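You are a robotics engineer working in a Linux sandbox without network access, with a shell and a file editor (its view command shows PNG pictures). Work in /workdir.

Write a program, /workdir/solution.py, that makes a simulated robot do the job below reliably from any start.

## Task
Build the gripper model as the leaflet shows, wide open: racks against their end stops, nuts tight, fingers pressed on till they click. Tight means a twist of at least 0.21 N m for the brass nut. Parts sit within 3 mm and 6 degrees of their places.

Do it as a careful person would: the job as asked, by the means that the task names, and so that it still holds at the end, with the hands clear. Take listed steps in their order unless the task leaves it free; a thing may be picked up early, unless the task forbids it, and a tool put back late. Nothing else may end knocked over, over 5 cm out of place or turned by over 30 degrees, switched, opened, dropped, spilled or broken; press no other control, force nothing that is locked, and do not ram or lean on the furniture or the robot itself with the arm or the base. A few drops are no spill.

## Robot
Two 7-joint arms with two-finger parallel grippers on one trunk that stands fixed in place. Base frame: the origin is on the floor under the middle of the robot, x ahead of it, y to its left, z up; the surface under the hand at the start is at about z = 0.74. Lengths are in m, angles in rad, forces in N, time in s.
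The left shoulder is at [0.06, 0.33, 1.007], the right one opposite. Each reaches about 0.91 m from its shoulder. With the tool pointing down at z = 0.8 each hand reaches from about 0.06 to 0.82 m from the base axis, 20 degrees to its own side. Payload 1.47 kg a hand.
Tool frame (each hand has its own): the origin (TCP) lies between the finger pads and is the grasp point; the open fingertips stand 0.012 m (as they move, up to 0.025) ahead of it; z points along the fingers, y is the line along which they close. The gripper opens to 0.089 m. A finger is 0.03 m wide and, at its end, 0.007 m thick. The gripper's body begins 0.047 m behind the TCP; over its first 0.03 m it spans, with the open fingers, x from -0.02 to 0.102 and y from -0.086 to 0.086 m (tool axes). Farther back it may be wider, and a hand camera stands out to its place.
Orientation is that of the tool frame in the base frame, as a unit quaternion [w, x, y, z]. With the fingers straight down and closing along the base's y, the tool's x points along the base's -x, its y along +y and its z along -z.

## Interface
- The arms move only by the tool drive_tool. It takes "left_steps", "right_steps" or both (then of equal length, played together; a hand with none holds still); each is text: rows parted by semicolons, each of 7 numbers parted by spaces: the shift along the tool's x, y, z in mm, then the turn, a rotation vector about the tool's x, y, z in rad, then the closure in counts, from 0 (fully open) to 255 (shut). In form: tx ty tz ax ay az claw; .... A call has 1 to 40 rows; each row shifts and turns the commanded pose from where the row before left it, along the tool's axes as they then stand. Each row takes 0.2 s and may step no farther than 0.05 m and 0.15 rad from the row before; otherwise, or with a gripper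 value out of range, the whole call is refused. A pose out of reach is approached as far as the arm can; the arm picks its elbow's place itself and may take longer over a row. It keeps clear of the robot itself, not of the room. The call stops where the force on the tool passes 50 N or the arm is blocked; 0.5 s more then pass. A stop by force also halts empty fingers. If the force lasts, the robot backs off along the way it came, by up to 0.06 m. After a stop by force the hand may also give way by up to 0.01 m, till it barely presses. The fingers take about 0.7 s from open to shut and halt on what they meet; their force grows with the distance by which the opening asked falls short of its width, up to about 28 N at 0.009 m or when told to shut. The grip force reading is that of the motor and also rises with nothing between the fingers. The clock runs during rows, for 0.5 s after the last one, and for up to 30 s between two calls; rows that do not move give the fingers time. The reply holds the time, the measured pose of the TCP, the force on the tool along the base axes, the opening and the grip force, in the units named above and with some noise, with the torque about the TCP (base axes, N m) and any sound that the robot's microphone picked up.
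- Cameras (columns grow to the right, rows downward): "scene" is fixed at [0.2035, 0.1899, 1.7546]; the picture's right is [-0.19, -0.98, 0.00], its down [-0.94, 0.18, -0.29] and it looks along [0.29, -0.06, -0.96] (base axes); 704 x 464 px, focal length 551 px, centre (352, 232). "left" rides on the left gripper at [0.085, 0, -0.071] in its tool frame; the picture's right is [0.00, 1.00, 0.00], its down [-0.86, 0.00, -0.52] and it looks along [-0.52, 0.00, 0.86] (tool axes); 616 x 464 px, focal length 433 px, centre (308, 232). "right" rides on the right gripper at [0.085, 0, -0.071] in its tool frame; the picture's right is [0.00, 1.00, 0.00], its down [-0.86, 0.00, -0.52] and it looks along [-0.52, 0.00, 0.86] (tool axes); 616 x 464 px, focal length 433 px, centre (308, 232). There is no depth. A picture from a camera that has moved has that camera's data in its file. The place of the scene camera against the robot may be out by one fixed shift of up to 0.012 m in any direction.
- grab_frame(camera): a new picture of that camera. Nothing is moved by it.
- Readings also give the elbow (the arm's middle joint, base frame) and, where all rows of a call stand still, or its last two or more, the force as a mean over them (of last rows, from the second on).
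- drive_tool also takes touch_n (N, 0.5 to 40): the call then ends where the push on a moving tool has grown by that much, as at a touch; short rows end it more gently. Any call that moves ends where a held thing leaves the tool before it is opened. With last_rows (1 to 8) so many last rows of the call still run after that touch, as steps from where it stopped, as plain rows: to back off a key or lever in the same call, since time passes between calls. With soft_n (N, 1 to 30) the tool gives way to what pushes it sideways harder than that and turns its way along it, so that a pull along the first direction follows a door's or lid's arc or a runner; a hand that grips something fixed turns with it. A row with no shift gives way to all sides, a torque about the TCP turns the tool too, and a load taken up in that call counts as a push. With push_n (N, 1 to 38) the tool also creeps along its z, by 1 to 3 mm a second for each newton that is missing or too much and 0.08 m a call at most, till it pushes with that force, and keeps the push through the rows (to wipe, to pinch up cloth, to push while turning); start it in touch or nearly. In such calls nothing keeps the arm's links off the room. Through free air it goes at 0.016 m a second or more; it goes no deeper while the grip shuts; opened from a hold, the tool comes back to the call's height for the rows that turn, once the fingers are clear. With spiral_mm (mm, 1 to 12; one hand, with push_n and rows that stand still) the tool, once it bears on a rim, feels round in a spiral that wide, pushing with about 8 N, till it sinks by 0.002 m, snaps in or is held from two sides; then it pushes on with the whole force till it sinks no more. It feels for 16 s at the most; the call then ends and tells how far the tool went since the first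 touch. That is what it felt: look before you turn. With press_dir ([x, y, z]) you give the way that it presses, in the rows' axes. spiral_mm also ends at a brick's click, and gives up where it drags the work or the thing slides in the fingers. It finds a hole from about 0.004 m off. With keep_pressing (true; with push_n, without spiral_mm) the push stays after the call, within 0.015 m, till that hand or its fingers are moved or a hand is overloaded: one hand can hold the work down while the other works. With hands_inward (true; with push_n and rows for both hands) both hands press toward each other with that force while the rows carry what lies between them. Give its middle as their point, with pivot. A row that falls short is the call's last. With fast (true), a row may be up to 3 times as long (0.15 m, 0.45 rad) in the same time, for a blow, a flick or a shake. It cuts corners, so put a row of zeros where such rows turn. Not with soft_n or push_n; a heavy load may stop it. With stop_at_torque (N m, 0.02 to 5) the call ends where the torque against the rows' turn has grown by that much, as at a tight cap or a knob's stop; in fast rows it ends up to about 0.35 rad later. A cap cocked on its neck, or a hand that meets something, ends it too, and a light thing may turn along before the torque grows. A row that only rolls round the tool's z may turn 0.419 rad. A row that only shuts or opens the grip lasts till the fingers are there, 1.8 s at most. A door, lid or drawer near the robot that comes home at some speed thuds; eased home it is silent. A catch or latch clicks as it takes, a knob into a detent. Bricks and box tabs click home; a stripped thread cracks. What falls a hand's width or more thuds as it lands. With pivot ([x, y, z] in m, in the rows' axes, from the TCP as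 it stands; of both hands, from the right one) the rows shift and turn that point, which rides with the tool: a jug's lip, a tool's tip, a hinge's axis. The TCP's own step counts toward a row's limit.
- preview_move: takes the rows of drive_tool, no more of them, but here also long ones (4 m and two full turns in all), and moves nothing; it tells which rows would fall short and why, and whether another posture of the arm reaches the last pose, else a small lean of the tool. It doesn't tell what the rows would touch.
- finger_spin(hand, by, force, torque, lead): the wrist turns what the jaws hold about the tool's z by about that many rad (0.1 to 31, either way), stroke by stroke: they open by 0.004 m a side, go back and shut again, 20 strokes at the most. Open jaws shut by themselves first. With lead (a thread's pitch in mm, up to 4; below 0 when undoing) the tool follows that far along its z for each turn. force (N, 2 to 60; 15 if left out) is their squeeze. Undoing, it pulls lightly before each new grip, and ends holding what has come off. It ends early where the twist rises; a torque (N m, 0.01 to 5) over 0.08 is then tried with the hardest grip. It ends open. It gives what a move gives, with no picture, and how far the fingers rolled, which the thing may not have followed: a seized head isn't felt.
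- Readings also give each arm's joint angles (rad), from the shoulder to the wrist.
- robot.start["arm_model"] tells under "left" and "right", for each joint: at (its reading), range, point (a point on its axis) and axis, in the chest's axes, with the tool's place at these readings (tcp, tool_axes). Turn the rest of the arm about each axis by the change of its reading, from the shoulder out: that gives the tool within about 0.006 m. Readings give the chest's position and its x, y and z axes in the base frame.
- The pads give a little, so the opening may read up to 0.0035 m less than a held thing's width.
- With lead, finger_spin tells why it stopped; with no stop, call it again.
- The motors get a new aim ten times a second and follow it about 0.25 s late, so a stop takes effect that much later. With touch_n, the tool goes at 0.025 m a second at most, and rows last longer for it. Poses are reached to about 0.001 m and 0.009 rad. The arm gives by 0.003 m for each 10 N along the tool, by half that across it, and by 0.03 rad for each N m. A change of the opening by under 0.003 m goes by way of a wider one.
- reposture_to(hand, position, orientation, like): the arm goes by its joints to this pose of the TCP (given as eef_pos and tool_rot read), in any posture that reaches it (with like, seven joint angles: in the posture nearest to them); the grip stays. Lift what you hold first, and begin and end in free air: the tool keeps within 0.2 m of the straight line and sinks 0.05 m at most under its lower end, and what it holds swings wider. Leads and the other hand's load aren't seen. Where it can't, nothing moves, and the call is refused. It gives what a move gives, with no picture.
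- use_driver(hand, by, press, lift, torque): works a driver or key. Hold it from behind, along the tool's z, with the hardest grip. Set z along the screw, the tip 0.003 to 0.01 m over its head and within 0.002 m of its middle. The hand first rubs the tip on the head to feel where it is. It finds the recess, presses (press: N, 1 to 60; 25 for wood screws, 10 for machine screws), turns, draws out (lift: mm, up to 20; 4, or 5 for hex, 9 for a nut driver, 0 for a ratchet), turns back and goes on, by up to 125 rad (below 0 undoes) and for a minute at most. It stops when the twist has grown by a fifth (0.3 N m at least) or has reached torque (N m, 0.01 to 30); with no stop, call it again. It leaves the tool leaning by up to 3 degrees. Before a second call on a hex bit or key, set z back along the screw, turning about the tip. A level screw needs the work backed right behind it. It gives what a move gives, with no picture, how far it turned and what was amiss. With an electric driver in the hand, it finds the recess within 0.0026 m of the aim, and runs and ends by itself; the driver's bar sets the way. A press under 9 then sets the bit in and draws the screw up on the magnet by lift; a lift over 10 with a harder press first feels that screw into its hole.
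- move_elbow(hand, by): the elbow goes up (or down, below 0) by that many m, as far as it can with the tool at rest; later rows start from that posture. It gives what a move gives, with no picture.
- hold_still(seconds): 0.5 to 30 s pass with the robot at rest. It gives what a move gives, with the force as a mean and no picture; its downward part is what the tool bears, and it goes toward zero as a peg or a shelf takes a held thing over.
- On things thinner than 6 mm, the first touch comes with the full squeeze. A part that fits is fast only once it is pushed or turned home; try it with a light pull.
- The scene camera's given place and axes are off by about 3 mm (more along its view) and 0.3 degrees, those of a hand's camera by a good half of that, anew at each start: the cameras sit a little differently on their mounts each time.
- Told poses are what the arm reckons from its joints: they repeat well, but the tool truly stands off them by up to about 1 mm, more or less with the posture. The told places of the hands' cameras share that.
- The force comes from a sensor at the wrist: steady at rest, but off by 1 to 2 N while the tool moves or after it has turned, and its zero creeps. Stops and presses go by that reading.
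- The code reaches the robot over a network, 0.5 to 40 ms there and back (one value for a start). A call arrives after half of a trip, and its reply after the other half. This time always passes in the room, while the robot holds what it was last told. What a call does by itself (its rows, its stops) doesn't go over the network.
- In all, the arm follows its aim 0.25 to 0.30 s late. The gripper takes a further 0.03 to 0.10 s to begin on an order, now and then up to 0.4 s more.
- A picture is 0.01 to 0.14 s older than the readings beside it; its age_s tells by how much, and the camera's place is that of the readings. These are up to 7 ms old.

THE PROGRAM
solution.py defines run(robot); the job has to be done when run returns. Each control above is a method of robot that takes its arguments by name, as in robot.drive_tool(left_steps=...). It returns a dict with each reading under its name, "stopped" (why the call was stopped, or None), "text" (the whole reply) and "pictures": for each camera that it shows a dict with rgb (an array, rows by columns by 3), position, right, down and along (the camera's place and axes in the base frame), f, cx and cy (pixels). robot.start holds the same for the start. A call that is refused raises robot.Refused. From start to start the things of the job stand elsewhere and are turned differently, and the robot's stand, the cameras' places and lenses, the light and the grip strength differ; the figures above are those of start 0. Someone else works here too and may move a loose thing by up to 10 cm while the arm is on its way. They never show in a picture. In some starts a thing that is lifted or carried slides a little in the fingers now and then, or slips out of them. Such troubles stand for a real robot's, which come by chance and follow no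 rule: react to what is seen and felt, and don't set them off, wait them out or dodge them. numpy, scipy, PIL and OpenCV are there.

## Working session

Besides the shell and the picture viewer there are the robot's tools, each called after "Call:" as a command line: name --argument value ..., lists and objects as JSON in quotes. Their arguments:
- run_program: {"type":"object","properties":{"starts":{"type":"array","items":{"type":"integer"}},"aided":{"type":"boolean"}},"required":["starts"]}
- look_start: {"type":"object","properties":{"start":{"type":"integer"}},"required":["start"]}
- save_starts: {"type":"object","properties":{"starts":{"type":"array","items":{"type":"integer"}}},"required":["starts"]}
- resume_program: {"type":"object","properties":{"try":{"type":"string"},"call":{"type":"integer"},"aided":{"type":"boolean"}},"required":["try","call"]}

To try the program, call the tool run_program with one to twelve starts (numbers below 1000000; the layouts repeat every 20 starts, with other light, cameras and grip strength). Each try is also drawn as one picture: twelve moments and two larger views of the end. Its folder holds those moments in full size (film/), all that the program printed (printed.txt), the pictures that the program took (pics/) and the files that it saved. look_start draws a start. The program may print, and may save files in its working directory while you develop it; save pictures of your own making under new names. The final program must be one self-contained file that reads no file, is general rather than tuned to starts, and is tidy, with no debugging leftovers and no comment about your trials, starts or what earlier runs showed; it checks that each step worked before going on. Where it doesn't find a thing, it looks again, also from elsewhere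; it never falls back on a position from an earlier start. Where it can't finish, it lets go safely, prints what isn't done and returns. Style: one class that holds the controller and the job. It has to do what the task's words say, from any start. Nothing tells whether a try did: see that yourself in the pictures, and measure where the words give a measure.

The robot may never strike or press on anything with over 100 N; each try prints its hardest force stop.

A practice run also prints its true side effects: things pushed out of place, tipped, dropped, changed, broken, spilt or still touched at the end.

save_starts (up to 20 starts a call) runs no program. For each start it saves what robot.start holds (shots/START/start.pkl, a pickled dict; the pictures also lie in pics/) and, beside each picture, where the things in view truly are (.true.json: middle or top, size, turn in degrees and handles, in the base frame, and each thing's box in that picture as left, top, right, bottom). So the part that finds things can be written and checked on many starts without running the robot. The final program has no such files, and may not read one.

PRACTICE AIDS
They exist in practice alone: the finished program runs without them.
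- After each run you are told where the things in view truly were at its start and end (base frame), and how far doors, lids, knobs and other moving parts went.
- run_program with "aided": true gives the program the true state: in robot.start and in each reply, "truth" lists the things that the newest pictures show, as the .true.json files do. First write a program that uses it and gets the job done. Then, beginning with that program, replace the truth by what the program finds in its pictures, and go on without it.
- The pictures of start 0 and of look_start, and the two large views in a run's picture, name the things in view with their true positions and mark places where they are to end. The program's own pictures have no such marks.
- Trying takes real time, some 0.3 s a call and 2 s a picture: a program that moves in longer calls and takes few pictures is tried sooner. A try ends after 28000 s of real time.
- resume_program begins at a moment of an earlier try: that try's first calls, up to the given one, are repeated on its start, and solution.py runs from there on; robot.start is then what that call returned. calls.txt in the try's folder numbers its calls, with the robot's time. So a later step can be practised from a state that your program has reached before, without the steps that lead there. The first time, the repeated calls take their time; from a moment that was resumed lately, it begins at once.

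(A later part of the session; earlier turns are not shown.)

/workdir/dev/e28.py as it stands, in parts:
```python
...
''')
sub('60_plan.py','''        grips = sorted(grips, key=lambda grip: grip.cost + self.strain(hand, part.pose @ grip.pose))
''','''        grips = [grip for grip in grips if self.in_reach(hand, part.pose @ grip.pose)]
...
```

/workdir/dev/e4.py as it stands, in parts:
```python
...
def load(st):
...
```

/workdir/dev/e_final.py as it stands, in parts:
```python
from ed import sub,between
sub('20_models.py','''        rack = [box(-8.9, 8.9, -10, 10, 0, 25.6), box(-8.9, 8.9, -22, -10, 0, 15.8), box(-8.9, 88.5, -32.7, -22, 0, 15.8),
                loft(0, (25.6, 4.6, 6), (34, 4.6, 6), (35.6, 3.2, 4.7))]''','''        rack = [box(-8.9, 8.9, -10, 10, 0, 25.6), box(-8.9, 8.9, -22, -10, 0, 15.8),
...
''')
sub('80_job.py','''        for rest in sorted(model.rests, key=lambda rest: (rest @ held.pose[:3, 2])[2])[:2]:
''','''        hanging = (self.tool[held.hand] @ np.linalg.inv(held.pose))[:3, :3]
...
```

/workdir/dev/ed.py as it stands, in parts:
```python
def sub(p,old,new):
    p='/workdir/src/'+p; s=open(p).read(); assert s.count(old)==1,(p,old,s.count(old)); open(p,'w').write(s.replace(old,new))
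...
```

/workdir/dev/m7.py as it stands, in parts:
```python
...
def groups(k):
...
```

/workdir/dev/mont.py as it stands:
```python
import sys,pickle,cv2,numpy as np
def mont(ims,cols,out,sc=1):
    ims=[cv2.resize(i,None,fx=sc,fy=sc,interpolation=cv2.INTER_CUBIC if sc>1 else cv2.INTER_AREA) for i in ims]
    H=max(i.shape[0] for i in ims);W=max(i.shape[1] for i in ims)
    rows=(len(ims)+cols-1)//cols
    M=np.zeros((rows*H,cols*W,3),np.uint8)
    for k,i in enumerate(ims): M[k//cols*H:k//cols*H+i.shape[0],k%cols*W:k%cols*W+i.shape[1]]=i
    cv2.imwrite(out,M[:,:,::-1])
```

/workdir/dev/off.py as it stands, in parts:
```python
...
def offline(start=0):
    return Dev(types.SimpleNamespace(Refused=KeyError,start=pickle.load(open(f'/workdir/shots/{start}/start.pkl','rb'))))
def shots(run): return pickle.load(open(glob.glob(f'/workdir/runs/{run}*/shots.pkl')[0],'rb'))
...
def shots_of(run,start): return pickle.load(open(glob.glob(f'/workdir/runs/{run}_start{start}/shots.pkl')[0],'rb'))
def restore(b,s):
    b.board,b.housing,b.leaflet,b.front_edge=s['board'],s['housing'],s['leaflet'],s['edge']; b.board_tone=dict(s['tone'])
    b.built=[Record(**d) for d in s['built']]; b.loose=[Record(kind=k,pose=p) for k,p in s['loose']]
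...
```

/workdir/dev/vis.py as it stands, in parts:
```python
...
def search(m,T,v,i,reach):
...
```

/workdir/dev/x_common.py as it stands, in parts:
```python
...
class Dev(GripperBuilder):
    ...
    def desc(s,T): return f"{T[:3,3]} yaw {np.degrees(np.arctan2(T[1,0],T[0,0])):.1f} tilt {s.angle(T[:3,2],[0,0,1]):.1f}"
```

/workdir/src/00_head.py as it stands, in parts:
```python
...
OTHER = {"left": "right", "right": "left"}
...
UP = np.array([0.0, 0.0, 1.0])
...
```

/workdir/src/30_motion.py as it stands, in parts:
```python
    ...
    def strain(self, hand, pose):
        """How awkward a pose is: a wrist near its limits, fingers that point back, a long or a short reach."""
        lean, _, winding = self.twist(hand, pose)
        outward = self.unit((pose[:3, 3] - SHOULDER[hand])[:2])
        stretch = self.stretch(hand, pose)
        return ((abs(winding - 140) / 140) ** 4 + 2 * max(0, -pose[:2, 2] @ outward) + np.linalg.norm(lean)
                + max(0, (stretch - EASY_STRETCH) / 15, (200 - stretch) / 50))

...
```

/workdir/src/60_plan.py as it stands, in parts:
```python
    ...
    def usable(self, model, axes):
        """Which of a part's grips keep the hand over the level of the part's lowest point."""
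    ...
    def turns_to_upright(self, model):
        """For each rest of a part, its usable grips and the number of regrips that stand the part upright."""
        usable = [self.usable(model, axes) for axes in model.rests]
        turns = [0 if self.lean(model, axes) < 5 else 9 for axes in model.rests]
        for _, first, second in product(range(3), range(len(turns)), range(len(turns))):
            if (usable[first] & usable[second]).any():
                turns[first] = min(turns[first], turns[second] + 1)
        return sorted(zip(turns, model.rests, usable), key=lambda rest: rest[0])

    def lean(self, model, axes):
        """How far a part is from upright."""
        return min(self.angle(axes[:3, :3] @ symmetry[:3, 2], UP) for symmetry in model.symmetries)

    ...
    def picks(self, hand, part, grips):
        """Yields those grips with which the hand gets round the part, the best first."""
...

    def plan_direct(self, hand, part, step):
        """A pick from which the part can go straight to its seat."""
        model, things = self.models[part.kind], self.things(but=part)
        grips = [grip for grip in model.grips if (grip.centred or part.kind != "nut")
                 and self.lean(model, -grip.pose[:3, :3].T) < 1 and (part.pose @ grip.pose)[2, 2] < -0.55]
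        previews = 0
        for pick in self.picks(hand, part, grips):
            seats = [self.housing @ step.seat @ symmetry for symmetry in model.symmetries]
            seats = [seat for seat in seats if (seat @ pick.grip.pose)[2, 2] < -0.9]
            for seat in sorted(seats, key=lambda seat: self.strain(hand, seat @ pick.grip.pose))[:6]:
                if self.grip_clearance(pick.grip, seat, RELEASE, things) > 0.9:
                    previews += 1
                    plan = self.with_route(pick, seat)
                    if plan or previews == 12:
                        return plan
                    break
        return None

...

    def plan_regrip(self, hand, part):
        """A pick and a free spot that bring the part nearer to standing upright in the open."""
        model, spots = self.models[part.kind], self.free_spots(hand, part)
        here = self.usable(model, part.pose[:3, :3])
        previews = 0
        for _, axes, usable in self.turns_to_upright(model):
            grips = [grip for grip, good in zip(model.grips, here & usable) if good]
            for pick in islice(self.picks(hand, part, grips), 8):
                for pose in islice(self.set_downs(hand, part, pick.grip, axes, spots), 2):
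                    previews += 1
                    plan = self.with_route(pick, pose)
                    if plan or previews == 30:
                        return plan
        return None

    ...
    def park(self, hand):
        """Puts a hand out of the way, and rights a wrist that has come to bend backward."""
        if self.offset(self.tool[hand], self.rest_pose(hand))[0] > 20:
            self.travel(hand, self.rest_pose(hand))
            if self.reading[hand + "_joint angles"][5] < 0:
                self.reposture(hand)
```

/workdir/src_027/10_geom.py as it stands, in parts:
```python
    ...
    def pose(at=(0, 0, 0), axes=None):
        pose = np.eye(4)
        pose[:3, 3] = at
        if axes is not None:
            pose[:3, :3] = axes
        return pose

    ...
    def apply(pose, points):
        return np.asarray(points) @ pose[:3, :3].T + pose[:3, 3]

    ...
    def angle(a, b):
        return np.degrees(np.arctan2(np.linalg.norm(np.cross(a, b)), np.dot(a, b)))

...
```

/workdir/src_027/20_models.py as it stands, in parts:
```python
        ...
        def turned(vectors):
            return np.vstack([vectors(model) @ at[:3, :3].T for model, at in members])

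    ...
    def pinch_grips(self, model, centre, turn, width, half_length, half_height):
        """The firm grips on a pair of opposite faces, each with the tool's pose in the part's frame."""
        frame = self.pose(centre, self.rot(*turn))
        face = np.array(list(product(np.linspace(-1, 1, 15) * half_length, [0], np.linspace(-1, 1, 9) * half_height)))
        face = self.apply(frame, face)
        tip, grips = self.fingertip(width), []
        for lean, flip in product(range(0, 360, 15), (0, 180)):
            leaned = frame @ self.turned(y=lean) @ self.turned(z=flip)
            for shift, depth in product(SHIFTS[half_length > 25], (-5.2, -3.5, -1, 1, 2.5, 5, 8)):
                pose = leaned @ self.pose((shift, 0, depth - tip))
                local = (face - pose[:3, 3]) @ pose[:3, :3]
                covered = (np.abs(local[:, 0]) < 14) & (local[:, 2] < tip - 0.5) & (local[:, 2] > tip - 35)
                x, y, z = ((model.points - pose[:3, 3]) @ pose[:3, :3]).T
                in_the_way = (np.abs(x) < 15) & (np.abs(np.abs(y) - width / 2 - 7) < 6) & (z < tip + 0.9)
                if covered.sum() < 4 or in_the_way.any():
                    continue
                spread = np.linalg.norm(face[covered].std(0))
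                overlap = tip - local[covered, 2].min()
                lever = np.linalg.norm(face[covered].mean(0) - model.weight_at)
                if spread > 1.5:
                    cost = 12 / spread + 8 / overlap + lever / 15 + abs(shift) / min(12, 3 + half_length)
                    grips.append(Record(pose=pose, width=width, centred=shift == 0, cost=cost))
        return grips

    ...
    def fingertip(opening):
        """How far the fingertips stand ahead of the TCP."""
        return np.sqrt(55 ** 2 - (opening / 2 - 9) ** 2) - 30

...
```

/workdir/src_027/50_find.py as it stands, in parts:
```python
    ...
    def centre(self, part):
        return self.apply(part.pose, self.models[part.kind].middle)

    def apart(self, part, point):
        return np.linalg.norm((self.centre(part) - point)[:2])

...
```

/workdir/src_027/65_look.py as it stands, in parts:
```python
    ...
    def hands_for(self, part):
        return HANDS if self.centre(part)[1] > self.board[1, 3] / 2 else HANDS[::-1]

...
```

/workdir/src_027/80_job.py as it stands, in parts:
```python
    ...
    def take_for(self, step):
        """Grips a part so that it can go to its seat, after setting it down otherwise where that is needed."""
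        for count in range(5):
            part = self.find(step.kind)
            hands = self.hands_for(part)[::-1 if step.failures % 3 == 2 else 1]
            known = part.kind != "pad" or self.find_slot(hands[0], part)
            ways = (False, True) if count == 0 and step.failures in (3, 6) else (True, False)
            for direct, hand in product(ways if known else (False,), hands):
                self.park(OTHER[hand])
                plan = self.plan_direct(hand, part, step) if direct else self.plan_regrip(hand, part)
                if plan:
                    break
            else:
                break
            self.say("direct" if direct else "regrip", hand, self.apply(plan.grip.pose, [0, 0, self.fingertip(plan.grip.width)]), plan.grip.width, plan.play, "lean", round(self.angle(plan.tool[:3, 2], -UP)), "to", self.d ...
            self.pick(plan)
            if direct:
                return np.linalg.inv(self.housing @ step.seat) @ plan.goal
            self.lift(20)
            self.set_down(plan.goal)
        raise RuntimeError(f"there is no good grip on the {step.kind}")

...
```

```bash
cd /workdir; for r in 022_start81 022_start62 017_start61; do echo == $r; grep -E "inspect (left|right) (pinion|nut)|regrip|direct.*(29|40.4|16 16) |gripped|Trying" runs/$r/printed.txt | grep -A2 -B1 -E "regrip" | cut -c1-170 | head -24; done; python3 - <<'EOF'
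import json,glob,numpy as np
for run,xy in(('101',(561,-279)),('102',(330,-246))):
    out=[]
    for f in sorted(glob.glob(f'/workdir/runs/027_start{run}/pics/*.json')):
        j=json.load(open(f)); p=np.array(j['position'])*1000 if 'position' in j else None
        if p is not None and np.linalg.norm(p[:2]-xy)<130 and p[2]<915: out.append((f.split('/')[-1][:-5],p.round().tolist()))
    print(run,out)
EOF
```

```text
== 022_start81
[180] inspect right pinion 0.79 0.72 [ 557.33 -278.45  748.53] yaw 3.6 tilt 24.8
[186] regrip right [11.25 -3.01  7.83] 40.4 16 lean 8 to [ 370.96 -119.29  752.  ] yaw 80.0 tilt 0.0
[197] gripped 34.0 of 40.4 off [ 1.53  0.4  -3.81] [-0.8 -0.4  6.7]
Trying again: the fingers did not close well on the pinion.
--
[276] inspect right pinion 0.81 0.72 [ 557.92 -275.83  748.81] yaw 5.2 tilt 24.5
[282] regrip right [11.25 -3.01  7.83] 40.4 16 lean 7 to [ 370.96 -119.29  752.  ] yaw 80.0 tilt 0.0
[292] gripped 27.5 of 40.4 off [ 3.17 -0.04 -5.07] [ 0.1 -0.4  6.6]
Trying again: the fingers did not close well on the pinion.
--
[380] inspect right pinion 0.81 0.72 [ 558.11 -275.8   748.86] yaw 5.5 tilt 24.2
[384] regrip left [ 7.25 -7.25 10.72] 40.4 16 lean 30 to [ 370.96 -119.29  752.  ] yaw -40.0 tilt 0.0
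[400] gripped 40.3 of 40.4 off [ 0.78 -0.07  0.64] [-0.3 -0.1  0.1]
[425] inspect right pinion 0.72 0.74 [ 371.3  -121.2   752.16] yaw -40.9 tilt 0.0
--
[1181] inspect left nut 0.58 0.59 [292.83 327.41 755.08] yaw -177.1 tilt 90.0
[1186] regrip left [-7.08 -1.9  12.7 ] 29 16 lean 30 to [414.29 240.91 752.  ] yaw 120.0 tilt 0.0
[1196] gripped 29.2 of 29 off [-0.67 -0.09 -0.65] [ 0.  -0.1 -0.1]
[1220] inspect left nut 0.59 0.78 [415.12 241.32 752.71] yaw 122.6 tilt 0.0
--
[1230] gripped 28.8 of 29 off [-0.47  0.14 -0.94] [0. 0. 0.]
[1392] regrip left [-0.   -3.87 12.7 ] 42 16 lean 30 to [429.29 240.98 752.  ] yaw 40.0 tilt 0.0
[1403] gripped 41.9 of 42 off [ 0.98  0.27 -0.74] [-0.2  0.1  0. ]
[1437] gripped 41.9 of 42 off [ 0.41 -0.69  1.18] [ 0.  -0.1  0. ]
== 022_start62
== 017_start61
[196] inspect right pinion 0.79 0.71 [ 557.6  -279.65  747.98] yaw 3.7 tilt 25.0
[203] regrip right [11.25 -3.01  7.83] 40.4 16 lean 8 to [ 370.98 -119.66  752.  ] yaw 80.0 tilt 0.0
[213] gripped 40.5 of 40.4 off [-0.29 -0.24 -0.26] [ 0.1 -0.5 -0.1]
[234] inspect right pinion 0.71 0.75 [ 371.8  -119.52  751.24] yaw 80.2 tilt 0.0
--
[283] gripped 19.9 of 20 off [ 0.31 -0.03  0.37] [ 0.3 -0.2 -0.3]
[320] regrip right [-0.5   0.    7.13] 20 16 lean 18 to [ 370.98 -119.66  752.  ] yaw 140.0 tilt 0.0
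[330] gripped 19.9 of 20 off [ 0.    0.33 -0.34] [0.3 0.  0. ]
[361] gripped 19.9 of 20 off [ 0.35  0.36 -0.44] [-0.4 -0.5  0.2]
--
[692] inspect left nut 0.62 0.61 [292.3  327.95 754.7 ] yaw -177.0 tilt 90.0
[697] regrip left [-7.08 -1.9  12.7 ] 29 16 lean 30 to [429.24 240.62 752.  ] yaw 120.0 tilt 0.0
[708] gripped 29.3 of 29 off [ 0.16  0.67 -0.28] [-0.2  0.2 -0.3]
[732] inspect left nut 0.61 0.79 [429.93 239.99 752.48] yaw 3.0 tilt 0.0
--
[907] gripped 22.0 of 22 off [ 0.16 -0.64  0.26] [-0.2 -0.1 -0.3]
[945] regrip left [-0.   -3.87 12.7 ] 42 16 lean 30 to [429.24 240.62 752.  ] yaw 40.0 tilt 0.0
[956] gripped 42.0 of 42 off [ 0.67 -0.35 -0.99] [ 0.1 -0.1  0.1]
[990] gripped 42.0 of 42 off [ 0.23  0.34 -0.22] [ 0.  -0.5 -0.1]
--
Trying again: the pad does not go onto its seat.
[1309] regrip left [ 0.    3.03 12.75] 14 16 lean 30 to [429.34 220.62 752.  ] yaw 40.0 tilt 0.0
[1317] gripped 14.1 of 14 off [-0.51  0.55 -0.  ] [0.  0.1 0. ]
[1357] regrip right [ 0.    3.03 12.75] 14 16 lean 30 to [ 431.47 -219.37  752.  ] yaw 140.0 tilt 0.0
101 [('143_right', [642.0, -282.0, 897.0]), ('276_left', [612.0, -259.0, 911.0]), ('451_right', [540.0, -203.0, 910.0])]
102 [('347_right', [357.0, -165.0, 894.0]), ('420_right', [398.0, -189.0, 895.0]), ('486_left', [234.0, -244.0, 882.0])]
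```

```bash
cd /workdir/dev; cat > p2.py <<'EOF'
from off import *
import itertools
for run,st,kind,xy in (('022',81,'pinion',(557,-278)),('022',62,'nut',(330,-246)),('022',62,'nut',(339,301)),('026',83,'nut',(238,-218)),('026',79,'nut',None)):
    S=shots_of(run,st); s=next(s for s in S if 'pick' in s['tag'])
    b=offline(st%20); b.robot.preview_move=lambda **k:{'text':''}; restore(b,s); b.built=[]; del S
    ps=[p for p in b.loose if p.kind==kind]
    part=min(ps,key=lambda p:b.apart(p,np.r_[xy,0]) if xy else p.pose[2,2]); m=b.models[kind]
    print(st,kind,b.desc(part.pose))
    here=b.usable(m,part.pose[:3,:3]); t=b.turns_to_upright(m)
    for hand in b.hands_for(part):
      for name,grips in (('direct',[g for g in m.grips if (g.centred or kind!='nut') and b.lean(m,-g.pose[:3,:3].T)<1 and (part.pose@g.pose)[2,2]<-.55]),('regrip',[g for g,ok in zip(m.grips,here&t[0][2]) if ok])):
        for pk in itertools.islice(b.picks(hand,part,grips),6):
            g=pk.grip
            print('  ',hand,name,g.width,'tip',b.apply(g.pose,[0,0,b.fingertip(g.width)]),'rel lean',round(b.angle(g.pose[:3,2],-UP)),'cost',round(g.cost,1),'strain',round(b.strain(hand,pk.tool),1),'play',pk.play)
EOF
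timeout 550 python3 p2.py
```

```text
81 pinion [ 557.64 -278.26  749.43] yaw 3.6 tilt 24.4
   right regrip 40.4 tip [11.25 -3.01  7.83] rel lean 30 cost 10.6 strain 0.2 play 16
   right regrip 40.4 tip [11.25  3.01  7.83] rel lean 30 cost 10.6 strain 0.2 play 16
   right regrip 40.4 tip [8.23 8.23 7.83] rel lean 30 cost 10.6 strain 0.4 play 16
   right regrip 40.4 tip [ 9.9   2.65 10.72] rel lean 45 cost 10.7 strain 0.4 play 16
   right regrip 40.4 tip [ 9.9  -2.65 10.72] rel lean 45 cost 10.7 strain 0.4 play 16
   right regrip 40.4 tip [11.82 -3.17  4.69] rel lean 15 cost 10.6 strain 0.6 play 16
   left regrip 40.4 tip [ 7.25 -7.25 10.72] rel lean 45 cost 10.7 strain 0.6 play 16
   left regrip 40.4 tip [ 7.89 -2.11 13.14] rel lean 60 cost 10.9 strain 0.8 play 16
   left regrip 40.4 tip [ 5.77 -5.77 13.14] rel lean 60 cost 10.9 strain 0.8 play 16
   left regrip 40.4 tip [ 9.9  -2.65 10.72] rel lean 45 cost 10.7 strain 1.9 play 16
   left regrip 16 tip [ 7.96 -4.6  19.78] rel lean 45 cost 12.6 strain 0.5 play 16
   left regrip 40.4 tip [ 6.63 -1.78 13.89] rel lean 60 cost 12.4 strain 0.8 play 16
62 nut [ 327.64 -245.08  740.28] yaw -3.4 tilt 0.0
   right direct 29 tip [0. 0. 9.] rel lean 0 cost 5.7 strain 0.0 play 16
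   right direct 29 tip [0. 0. 9.] rel lean 0 cost 5.7 strain 0.8 play 16
   right direct 29 tip [-0. -0. 11.] rel lean 0 cost 7.0 strain 0.0 play 16
   right direct 29 tip [ 0. -0. 11.] rel lean 0 cost 7.0 strain 0.1 play 16
   right direct 29 tip [ 0. -0. 11.] rel lean 0 cost 7.0 strain 0.3 play 16
   right direct 29 tip [-0. -0. 11.] rel lean 0 cost 7.0 strain 0.8 play 16
   right regrip 29 tip [-5.8  -1.55  2.  ] rel lean 0 cost 4.6 strain 0.0 play 16
   right regrip 29 tip [-5.8   1.55  2.  ] rel lean 0 cost 4.6 strain 0.1 play 16
   right regrip 29 tip [-5.8   1.55  2.  ] rel lean 0 cost 4.6 strain 0.3 play 16
   right regrip 29 tip [-5.8  -1.55  5.  ] rel lean 0 cost 5.0 strain 0.0 play 16
   right regrip 29 tip [-5.8   1.55  5.  ] rel lean 0 cost 5.0 strain 0.1 play 16
   right regrip 29 tip [-5.8   1.55  5.  ] rel lean 0 cost 5.0 strain 0.3 play 16
   left direct 29 tip [0. 0. 9.] rel lean 0 cost 5.7 strain 0.0 play 16
   left direct 29 tip [0. 0. 9.] rel lean 0 cost 5.7 strain 0.5 play 16
   left direct 29 tip [-0. -0. 11.] rel lean 0 cost 7.0 strain 0.0 play 16
   left direct 29 tip [ 0. -0. 11.] rel lean 0 cost 7.0 strain 0.1 play 16
   left direct 29 tip [ 0. -0. 11.] rel lean 0 cost 7.0 strain 0.2 play 16
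   left direct 29 tip [-0. -0. 11.] rel lean 0 cost 7.0 strain 0.5 play 16
   left regrip 29 tip [1.25 0.33 5.17] rel lean 15 cost 4.0 strain 0.3 play 16
   left regrip 29 tip [-5.8  -1.55  2.  ] rel lean 0 cost 4.6 strain 0.0 play 16
   left regrip 29 tip [-5.8   1.55  2.  ] rel lean 0 cost 4.6 strain 0.1 play 16
   left regrip 29 tip [1.25 0.33 5.17] rel lean 15 cost 4.0 strain 0.8 play 16
   left regrip 29 tip [-5.8   1.55  2.  ] rel lean 0 cost 4.6 strain 0.2 play 16
   left regrip 29 tip [-5.8  -1.55  2.  ] rel lean 0 cost 4.6 strain 0.5 play 16
62 nut [342.18 301.84 743.84] yaw -5.8 tilt 23.8
   left regrip 29 tip [-0.35  0.35  9.13] rel lean 30 cost 5.3 strain 0.4 play 16
   left regrip 29 tip [-0.35 -0.35  9.13] rel lean 30 cost 5.3 strain 0.4 play 16
   left regrip 29 tip [-0.62  0.17  7.59] rel lean 15 cost 4.8 strain 0.9 play 16
   left regrip 29 tip [-0.62 -0.17  7.59] rel lean 15 cost 4.8 strain 0.9 play 16
   left regrip 29 tip [-6.23 -1.67 10.83] rel lean 30 cost 5.5 strain 0.3 play 16
   left regrip 29 tip [-0.35 -0.35  9.13] rel lean 30 cost 5.3 strain 0.6 play 16
   right direct 29 tip [0. 0. 5.] rel lean 0 cost 4.2 strain 0.5 play 16
   right direct 29 tip [0. 0. 5.] rel lean 0 cost 4.2 strain 0.6 play 16
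   right direct 29 tip [-0.   0.   7.5] rel lean 0 cost 5.0 strain 0.4 play 16
   right direct 29 tip [0.  0.  7.5] rel lean 0 cost 5.0 strain 0.5 play 16
   right direct 29 tip [0.  0.  7.5] rel lean 0 cost 5.0 strain 0.6 play 16
   right direct 29 tip [-0.  0.  9.] rel lean 0 cost 5.7 strain 0.4 play 16
   right regrip 29 tip [0. 0. 5.] rel lean 0 cost 4.2 strain 0.5 play 16
   right regrip 29 tip [0. 0. 5.] rel lean 0 cost 4.2 strain 0.6 play 16
   right regrip 29 tip [-0.62  0.17  7.59] rel lean 15 cost 4.8 strain 0.2 play 16
   right regrip 29 tip [-0.62 -0.17  7.59] rel lean 15 cost 4.8 strain 0.3 play 16
   right regrip 29 tip [-0.46  0.46  7.59] rel lean 15 cost 4.8 strain 0.3 play 16
   right regrip 29 tip [-6.85 -1.83  6.72] rel lean 15 cost 4.9 strain 0.3 play 16
83 nut [ 241.44 -219.52  743.72] yaw 0.7 tilt 23.4
   right regrip 29 tip [-0.35 -0.35  9.13] rel lean 30 cost 5.3 strain 0.8 play 16
   right regrip 29 tip [-4.56 -4.56 10.83] rel lean 30 cost 5.5 strain 0.8 play 16
   right regrip 29 tip [-0.46 -0.46  7.59] rel lean 15 cost 4.8 strain 1.7 play 16
   right regrip 29 tip [-6.23 -1.67 10.83] rel lean 30 cost 5.5 strain 1.0 play 16
   right regrip 29 tip [-0.62 -0.17  7.59] rel lean 15 cost 4.8 strain 1.9 play 16
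   right regrip 29 tip [-6.85 -1.83  6.72] rel lean 15 cost 4.9 strain 2.0 play 16
   left direct 29 tip [0. 0. 5.] rel lean 0 cost 4.2 strain 0.4 play 16
   left direct 29 tip [0. 0. 5.] rel lean 0 cost 4.2 strain 1.1 play 16
   left direct 29 tip [0.  0.  7.5] rel lean 0 cost 5.0 strain 0.4 play 16
   left direct 29 tip [-0.   0.   7.5] rel lean 0 cost 5.0 strain 0.5 play 16
   left direct 29 tip [-0.   0.   7.5] rel lean 0 cost 5.0 strain 0.7 play 16
   left direct 29 tip [0. 0. 9.] rel lean 0 cost 5.7 strain 0.4 play 16
   left regrip 29 tip [-0.62 -0.17  7.59] rel lean 15 cost 4.8 strain 0.2 play 16
   left regrip 29 tip [-6.85 -1.83  6.72] rel lean 15 cost 4.9 strain 0.2 play 16
   left regrip 29 tip [-0.46 -0.46  7.59] rel lean 15 cost 4.8 strain 0.3 play 16
   left regrip 29 tip [-0.46  0.46  7.59] rel lean 15 cost 4.8 strain 0.5 play 16
   left regrip 29 tip [0.  0.  7.5] rel lean 0 cost 5.0 strain 0.4 play 16
   left regrip 29 tip [-0.   0.   7.5] rel lean 0 cost 5.0 strain 0.5 play 16
79 nut [ 397.14 -207.68  747.87] yaw 26.8 tilt 55.1
   right regrip 29 tip [-7.51  2.01 10.71] rel lean 45 cost 4.8 strain 0.8 play 16
   right regrip 29 tip [-1.21  0.32  7.83] rel lean 30 cost 4.6 strain 0.9 play 16
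   right regrip 29 tip [-7.08  1.9  12.7 ] rel lean 60 cost 4.8 strain 0.8 play 16
   right regrip 29 tip [-7.43  1.99  8.67] rel lean 30 cost 4.8 strain 1.0 play 16
   right regrip 29 tip [-5.81  1.56 12.47] rel lean 45 cost 5.3 strain 0.8 play 16
   right regrip 29 tip [-4.99  1.34 13.95] rel lean 60 cost 5.2 strain 0.8 play 16
   left direct 29 tip [-0.   0.   7.5] rel lean 0 cost 5.0 strain 1.2 play 16
   left direct 29 tip [-0.  0.  9.] rel lean 0 cost 5.7 strain 1.2 play 16
   left direct 29 tip [ 0. -0. 11.] rel lean 0 cost 7.0 strain 1.3 play 16
   left direct 29 tip [ 0.  -0.  13.5] rel lean 0 cost 10.9 strain 1.3 play 16
   left direct 29 tip [-0.   0.   7.5] rel lean 0 cost 5.0 strain 1.2 play 9
   left direct 29 tip [-0.  0.  9.] rel lean 0 cost 5.7 strain 1.2 play 9
   left regrip 29 tip [-1.25  0.33  5.17] rel lean 15 cost 4.0 strain 0.8 play 16
   left regrip 29 tip [-1.25  0.33  5.17] rel lean 15 cost 4.0 strain 1.0 play 16
   left regrip 29 tip [-7.51  2.01 10.71] rel lean 45 cost 4.8 strain 0.3 play 16
   left regrip 29 tip [-7.08  1.9  12.7 ] rel lean 60 cost 4.8 strain 0.3 play 16
   left regrip 29 tip [-1.21  0.32  7.83] rel lean 30 cost 4.6 strain 0.5 play 16
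   left regrip 29 tip [-1.21  0.32  7.83] rel lean 30 cost 4.6 strain 0.7 play 16
```

```bash
cd /workdir; sed -n '340,356p;414,428p;480,494p' runs/027_start102/calls.txt | tr '\n' ';'; ls runs/027_start102/pics | grep png | awk -F_ '$1>335 && $1<500' | tr '\n' ' '; python3 - <<'EOF'
import cv2,glob,numpy as np,json
d='/workdir/runs/027_start102/pics/'
fs=sorted(glob.glob(d+'*.png'))
sel=[]
for n in ('347_right','420_right','486_left'):
    i=fs.index(d+n+'.png'); sel+=fs[i-2:i+1]
ims=[]
for f in sel:
    j=json.load(open(f[:-3]+'json')); P=np.array([.329,-.246,.747])-j['position']
    u=j['f']*P@j['right']/(P@j['along'])+j['cx']; v=j['f']*P@j['down']/(P@j['along'])+j['cy']
    im=cv2.getRectSubPix(cv2.imread(f),(200,150),(u,v)); im=cv2.resize(im,None,fx=2,fy=2,interpolation=cv2.INTER_CUBIC)
    cv2.putText(im,f.split('/')[-1],(4,16),0,.55,(255,255,255),1); ims.append(im)
cv2.imwrite('/workdir/v/n102.png',np.vstack([np.hstack(ims[i:i+3]) for i in (0,3,6)]))
EOF
```

```text
340 513.1 s drive_tool;341 513.1 s grab_frame;342 524.4 s drive_tool;343 524.4 s preview_move;344 526.9 s drive_tool;345 526.9 s grab_frame;346 527.1 s preview_move;347 531.2 s drive_tool;348 531.2 s grab_frame;349 532.2 s preview_move;350 534.7 s drive_tool;351 534.7 s grab_frame;352 534.9 s preview_move;353 539.1 s drive_tool;354 539.1 s grab_frame;355 540.0 s preview_move;356 541.3 s drive_tool;414 618.8 s preview_move;415 622.9 s drive_tool;416 622.9 s grab_frame;417 623.9 s preview_move;418 625.6 s drive_tool;419 625.6 s grab_frame;420 625.8 s preview_move;421 629.9 s drive_tool;422 629.9 s grab_frame;423 633.3 s drive_tool;424 633.3 s preview_move;425 637.3 s drive_tool;426 637.3 s grab_frame;427 637.5 s preview_move;428 641.6 s drive_tool;480 848.8 s drive_tool;481 850.5 s drive_tool;482 851.1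 s preview_move;483 853.6 s drive_tool;484 854.7 s drive_tool;485 854.7 s grab_frame;486 855.0 s preview_move;487 859.1 s drive_tool;488 859.1 s grab_frame;489 859.8 s preview_move;490 861.1 s drive_tool;491 864.0 s drive_tool;492 864.0 s grab_frame;493 866.6 s drive_tool;494 867.7 s drive_tool;336_right.png 340_right.png 343_right.png 347_right.png 358_left.png 361_left.png 364_left.png 367_left.png 372_right.png 376_right.png 379_right.png 382_right.png 386_left.png 389_left.png 392_left.png 396_left.png 399_left.png 402_left.png 405_left.png 408_left.png 412_right.png 415_right.png 420_right.png 429_left.png 432_left.png 435_left.png 438_left.png 443_right.png 447_right.png 450_right.png 453_right.png 457_left.png 460_left.png 463_left.png 466_left.png 471_right.png 474_right.png 477_right.png 480_right.png 486_left.png 493_left.png 495_left.png 
```

View /workdir/v/n102.png

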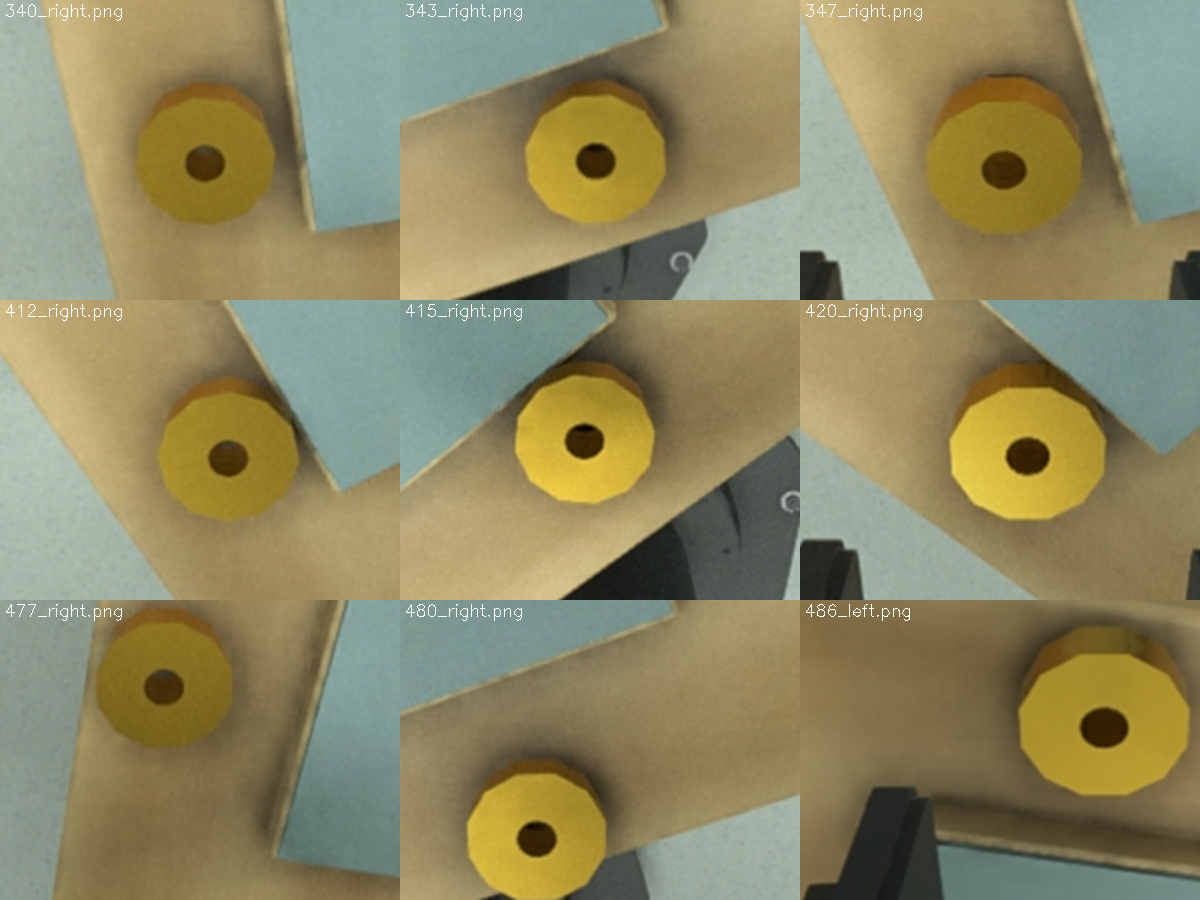

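```bash
cd /workdir/dev; cat > e29.py <<'EOF'
from ed import sub,between
sub('20_models.py','(-5.2, -3.5, -1, 1, 2.5, 5, 8)','(-5.2, -3.5, -1, 0, 1, 2.5, 5, 8)')
sub('20_models.py','''"""The firm grips on a pair''','''"""The grips on a pair''')
sub('20_models.py','''                if spread > 1.5:
''','''                if spread > 1.1 and overlap > 2.5:
''')
sub('20_models.py','''                    grips.append(Record(pose=pose, width=width, centred=shift == 0, cost=cost))''','''                    grips.append(Record(pose=pose, width=width, centred=shift == 0, cost=cost,
                                        firm=overlap > 3.5 and abs(shift) < half_length + 6))''')
sub('60_plan.py','''    def plan_direct(self, hand, part, step):
        """A pick from which the part can go straight to its seat."""
        model, things = self.models[part.kind], self.things(but=part)
        grips = [grip for grip in model.grips if (grip.centred or part.kind != "nut")
''','''    def plan_direct(self, hand, part, firm, step):
        """A pick, with a firm grip or else a weak one, from which the part can go straight to its seat."""
        model, things = self.models[part.kind], self.things(but=part)
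        grips = [grip for grip in model.grips if grip.firm == firm and (grip.centred or part.kind != "nut")
''')
sub('60_plan.py','def plan_regrip(self, hand, part):','def plan_regrip(self, hand, part, firm):')
sub('60_plan.py','''zip(model.grips, here & usable) if good]''','''zip(model.grips, here & usable) if good and grip.firm == firm]''')
sub('60_plan.py','''        usable = [self.usable(model, axes) for axes in model.rests]
''','''        usable = [self.usable(model, axes) for axes in model.rests]
''')
sub('80_job.py','''            ways = (False, True) if count == 0 and step.failures in (3, 6) else (True, False)
            for direct, hand in product(ways if known else (False,), hands):
                self.park(OTHER[hand])
                plan = self.plan_direct(hand, part, step) if direct else self.plan_regrip(hand, part)
''','''            ways = (False, True) if count == 0 and step.failures in (3, 6) else (True, False)
            options = list(product((True, False), ways if known else (False,), hands))
            for firm, direct, hand in sorted(options, key=lambda option: count > 1 and not option[1]):
                self.park(OTHER[hand])
                plan = self.plan_direct(hand, part, firm, step) if direct else self.plan_regrip(hand, part, firm)
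''')
EOF
python3 e29.py
cat > p1.py <<'EOF'
# offline planning margin: for each layout and step the first plan under small noise
from off import *
import re,time
RUN={}
for d in sorted(glob.glob('/workdir/runs/0[12]*_start*/shots.pkl')):
    r,s=re.search(r'runs/(\d+)_start(\d+)',d).groups()
    if int(r)>=15 and int(r) not in (18,19,20,21,24): RUN[int(s)%20]=(r,int(s))
def scene(lay):
    S=shots_of(*RUN[lay]); s=next(s for s in S if 'pick' in s['tag'] or s.get('held'))
    b=offline(lay); b.robot.preview_move=lambda **k:{'text':''}
    restore(b,s); b.built=[]; return b
def first(b,part,step):
    for firm,direct,h in product((True,False),(True,False),b.hands_for(part)):
        p=b.plan_direct(h,part,firm,step) if direct else b.plan_regrip(h,part,firm)
        if p: return (h[0].upper() if direct else h[0])+('' if firm else '!')+f'{p.grip.cost:.0f}'+('' if p.play==16 else 't'),p
    return '--',None
if __name__=='__main__':
  rng=np.random.default_rng(0)
  for lay in map(int,sys.argv[1:]):
    b=scene(lay); out=[]; t0=time.time()
    for step in list(b.to_do):
        part=next((p for p in b.loose if p.kind==step.kind),None)
        if part is None: out.append(step.kind+'?'); b.built.append(step); continue
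        base=part.pose; res=[]
        for k in range(3):
            part.pose=b.pose(rng.normal(0,1,3)*(1,1,.2))@base@b.turned(z=rng.uniform(-15,15) if step.kind=='ring' else 0)
            res.append(first(b,part,step)[0])
        out.append(step.kind+':'+(res[0] if len(set(res))==1 else '/'.join(res)))
        b.loose=[p for p in b.loose if p is not part]; b.built.append(step)
    print(lay,' '.join(out),round(time.time()-t0),flush=True)
EOF
(timeout 575 python3 p1.py 0 1 2 3 4 5 6 7 8 9 > /tmp/p1a.txt 2>&1 &) ; timeout 575 python3 p1.py 10 11 12 13 14 15 16 17 18 19 > /tmp/p1b.txt 2>&1; sleep 20; cat /tmp/p1a.txt /tmp/p1b.txt
```

```text
0 ring:L8 pinion:R8 bar:R3 bar:l2 rack:L5 rack:R5 cover:L3 nut:L4 nut:R4 finger:L3 finger:R3 pad:l3 pad:R2 17
1 ring:L8 pinion:r12 bar:L3 bar:R5 rack:L5 rack:R5 cover:L3 nut:R4 nut:l5 finger:l4 finger:R3 pad:l3 pad:r4 22
2 ring:L8 pinion:R8 bar:L3 bar:R3 rack:L5 rack:R5 cover:R3 nut:R4/R5/R5 nut:R6/R6/R5 finger:L2/L3/L2 finger:R3/R2/R3 pad:R2 pad:l4 18
3 ring:R8 pinion:R8 bar:L3 bar:R3 rack:L5 rack:R5 cover:R3 nut:L6/L5/L6 nut:L4 finger:L3 finger:R3 pad:R2 pad:l2 24
4 ring:L9/L11/L10 pinion:r10 bar:L4/L3/L3 bar:R3 rack:L5 rack:R5 cover:R3 nut:R4 nut:L4 finger:L3 finger:R2/R3/R3 pad:L2 pad:R3 19
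5 ring:L8 pinion:R8 bar:R3 bar:L3 rack:L5 rack:R5 cover:R3 nut:R4 nut:L4 finger:R3 finger:L3 pad:L3 pad:r4 17
6 ring:L8 pinion:R8 bar:L3 bar:R3 rack:R5 rack:L5 cover:L3 nut:L4 nut:R4 finger:R2 finger:L3 pad:l3t pad:l5 18
7 ring:L8 pinion:L8 bar:R3 bar:L3 rack:L5 rack:R5 cover:R3 nut:R5 nut:L4 finger:R3 finger:L3 pad:R2 pad:R2 16
8 ring:L9 pinion:R8 bar:R3 bar:L!5 rack:R5 rack:L5 cover:L3 nut:R4 nut:L4 finger:R3 finger:L3 pad:l3 pad:l3 20
9 ring:L9/L8/L8 pinion:R6/R6/R8 bar:L3 bar:R3 rack:L5 rack:R5 cover:L4/L4/L3 nut:L4 nut:r5 finger:L3 finger:R3 pad:R3 pad:r3 19
10 ring:L9/L8/L9 pinion:R8 bar:L3 bar:R3 rack:L5 rack:R5 cover:L4/L3/L4 nut:R4 nut:L4 finger:L3 finger:R3 pad:L2 pad:r4 17
11 ring:L8 pinion:R8 bar:R11t/R11t/R7t bar:L3 rack:R5 rack:L5 cover:L4 nut:R4 nut:L4 finger:R3/R2/R3 finger:L3 pad:R2 pad:l4 18
12 ring:L8 pinion:R8 bar:L3 bar:R3 rack:L5 rack:R5 cover:L3 nut:R5/R5/R6 nut:L6 finger:L3 finger:R3 pad:L2 pad:r3 16
13 ring:L8 pinion:R8 bar:R3 bar:L3 rack:L5 rack:R5 cover:L3 nut:L4 nut:R4 finger:l4 finger:R3 pad:l3 pad:r4 18
14 ring:L8 pinion:R8 bar:L5/L5/L4 bar:R3 rack:L5 rack:R5 cover:L3 nut:R4 nut:L4 finger:R3 finger:L3 pad:L2 pad:r4/r5/r5 18
15 ring:L9/L8/L8 pinion:R6/R6/R8 bar:L3 bar:L3 rack:L5 rack:R5 cover:R3 nut:L4 nut:R4 finger:L3 finger:R3 pad:R3 pad:r5 17
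16 ring:R8 pinion:R8/R6/R8 bar:R3 bar:L3 rack:R5 rack:L5 cover:L3/L4/L4 nut:L4 nut:R4 finger:r4 finger:L3 pad:l4 pad:r3 19
17 ring:L8 pinion:R8 bar:R3 bar:L3 rack:R5 rack:L5 cover:R3 nut:L7/l5/L7 nut:R4 finger:R3 finger:L3 pad:r6t/r6/r6 pad:L3 18
18 ring:L8 pinion:L8 bar:R3 bar:l3t/l6/l5 rack:L5 rack:R5 cover:R3/R4/R3 nut:L5 nut:R4 finger:L3 finger:R3 pad:l3 pad:R3/R2/R2 18
19 ring:R10/R8/R8 pinion:R8 bar:L3 bar:L3 rack:L5 rack:R5 cover:L3 nut:L4 nut:r5 finger:L2 finger:R3/R2/R3 pad:R2 pad:R3 18
```

```bash
cd /workdir/dev; cat > p3.py <<'EOF'
from p1 import *
import itertools
for lay,kind in ((11,'bar'),(8,'bar'),(1,'pinion'),(4,'pinion'),(17,'nut'),(18,'bar')):
    b=scene(lay); m=b.models[kind]
    part=min([p for p in b.loose if p.kind==kind],key=lambda p:b.centre(p)[2])
    print(lay,kind,b.desc(part.pose))
    here=b.usable(m,part.pose[:3,:3]); t=b.turns_to_upright(m)
    for firm in (True,False):
     for hand in b.hands_for(part)[:1+(kind=='nut')]:
      for name,grips in (('direct',[g for g in m.grips if (g.centred or kind!='nut') and b.lean(m,-g.pose[:3,:3].T)<1 and (part.pose@g.pose)[2,2]<-.55]),('regrip',[g for g,ok in zip(m.grips,here&t[0][2]) if ok])):
        for pk in itertools.islice(b.picks(hand,part,[g for g in grips if g.firm==firm]),2):
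            g=pk.grip
            print('  ',firm,hand,name,g.width,'tip',b.apply(g.pose,[0,0,b.fingertip(g.width)]),'rel lean',round(b.angle(g.pose[:3,2],-UP)),'cost',round(g.cost,1),'strain',round(b.strain(hand,pk.tool),1),'play',pk.play)
EOF
timeout 550 python3 p3.py; grep -E "direct|regrip|gripped" ../runs/025_start71/printed.txt | sed -n 5,8p;  grep -E "direct|regrip|gripped" ../runs/017_start68/printed.txt | sed -n 5,8p
```

```text
11 bar [ 503.6  -240.66  739.86] yaw 4.5 tilt 0.0
   True right direct 20 tip [-50.  -0.   3.] rel lean 0 cost 9.5 strain 0.0 play 9
   True right direct 20 tip [-50.   -0.    5.5] rel lean 0 cost 9.7 strain 0.0 play 9
   True right regrip 20 tip [-50.  -0.   3.] rel lean 0 cost 9.5 strain 0.0 play 9
   True right regrip 20 tip [-50.   -0.    5.5] rel lean 0 cost 9.7 strain 0.0 play 9
   False right direct 20 tip [-0.   0.  13.2] rel lean 0 cost 5.2 strain 0.0 play 16
   False right direct 20 tip [-0.   0.  13.2] rel lean 0 cost 5.2 strain 0.8 play 16
   False right regrip 20 tip [-0.   0.  13.2] rel lean 0 cost 5.2 strain 0.0 play 16
   False right regrip 20 tip [-0.   0.  13.2] rel lean 0 cost 5.2 strain 0.8 play 16
8 bar [665.55 318.93 740.39] yaw 92.0 tilt 0.0
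   False left direct 20 tip [-0.   0.  13.2] rel lean 0 cost 5.2 strain 0.0 play 16
   False left direct 20 tip [-0.   0.  13.2] rel lean 0 cost 5.2 strain 0.8 play 16
   False left regrip 20 tip [-0.   0.  13.2] rel lean 0 cost 5.2 strain 0.0 play 16
   False left regrip 20 tip [-0.   0.  13.2] rel lean 0 cost 5.2 strain 0.8 play 16
1 pinion [ 557.64 -278.26  749.43] yaw 3.6 tilt 24.4
   True right regrip 40.4 tip [5.85 1.57 4.59] rel lean 15 cost 11.7 strain 0.5 play 16
   True right regrip 40.4 tip [ 5.85 -1.57  4.59] rel lean 15 cost 11.7 strain 0.6 play 16
   False right regrip 40.4 tip [11.25 -3.01  7.83] rel lean 30 cost 10.6 strain 0.2 play 16
   False right regrip 40.4 tip [11.25  3.01  7.83] rel lean 30 cost 10.6 strain 0.2 play 16
4 pinion [ 584.53 -156.47  759.13] yaw -64.0 tilt 175.8
17 nut [335.27 339.26 740.04] yaw 15.2 tilt 0.0
   True left regrip 29 tip [-5.8   1.55  2.  ] rel lean 0 cost 4.6 strain 0.1 play 16
   True left regrip 29 tip [-5.8   1.55  5.  ] rel lean 0 cost 5.0 strain 0.1 play 16
   True right regrip 29 tip [ 0.62 -0.17  7.59] rel lean 15 cost 4.8 strain 0.9 play 16
   True right regrip 29 tip [ 0.62 -0.17  7.59] rel lean 15 cost 4.8 strain 1.2 play 16
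   False left regrip 29 tip [-11.59   3.11   2.  ] rel lean 0 cost 5.8 strain 0.3 play 16
   False left regrip 29 tip [-13.2    3.54   5.38] rel lean 15 cost 5.7 strain 0.8 play 16
   False right regrip 29 tip [-10.57   2.83   4.48] rel lean 15 cost 7.1 strain 0.7 play 16
   False right regrip 29 tip [-10.57   2.83   4.48] rel lean 15 cost 7.1 strain 1.0 play 16
18 bar [718.84 278.91 749.99] yaw 92.4 tilt 90.0
[201] direct right [-0.   0.  13.2] 20 16 lean 0 to [331.66 100.25 797.92] yaw 89.6 tilt 0.4
[208] gripped 19.9 of 20 off [-0.05 -0.23 -0.6 ] [0.  0.1 0.2]
[242] direct left [0.  0.  5.5] 20 16 lean 0 to [418.98  99.56 797.46] yaw 89.6 tilt 0.5
[254] gripped 19.9 of 20 off [ 0.47 -0.01 -0.28] [0.4 0.2 0.2]
[247] direct right [0.  0.  5.5] 20 16 lean 0 to [431.5  150.15 798.01] yaw -89.9 tilt 0.1
[259] gripped 20.0 of 20 off [ 0.12 -0.96 -0.78] [0.2 0.1 0.2]
[290] direct left [-0.   0.  13.2] 20 16 lean 0 to [518.37 150.65 798.22] yaw 90.1 tilt 0.3
[302] gripped 20.0 of 20 off [-0.02  0.02  0.57] [0.  0.1 0.6]
```

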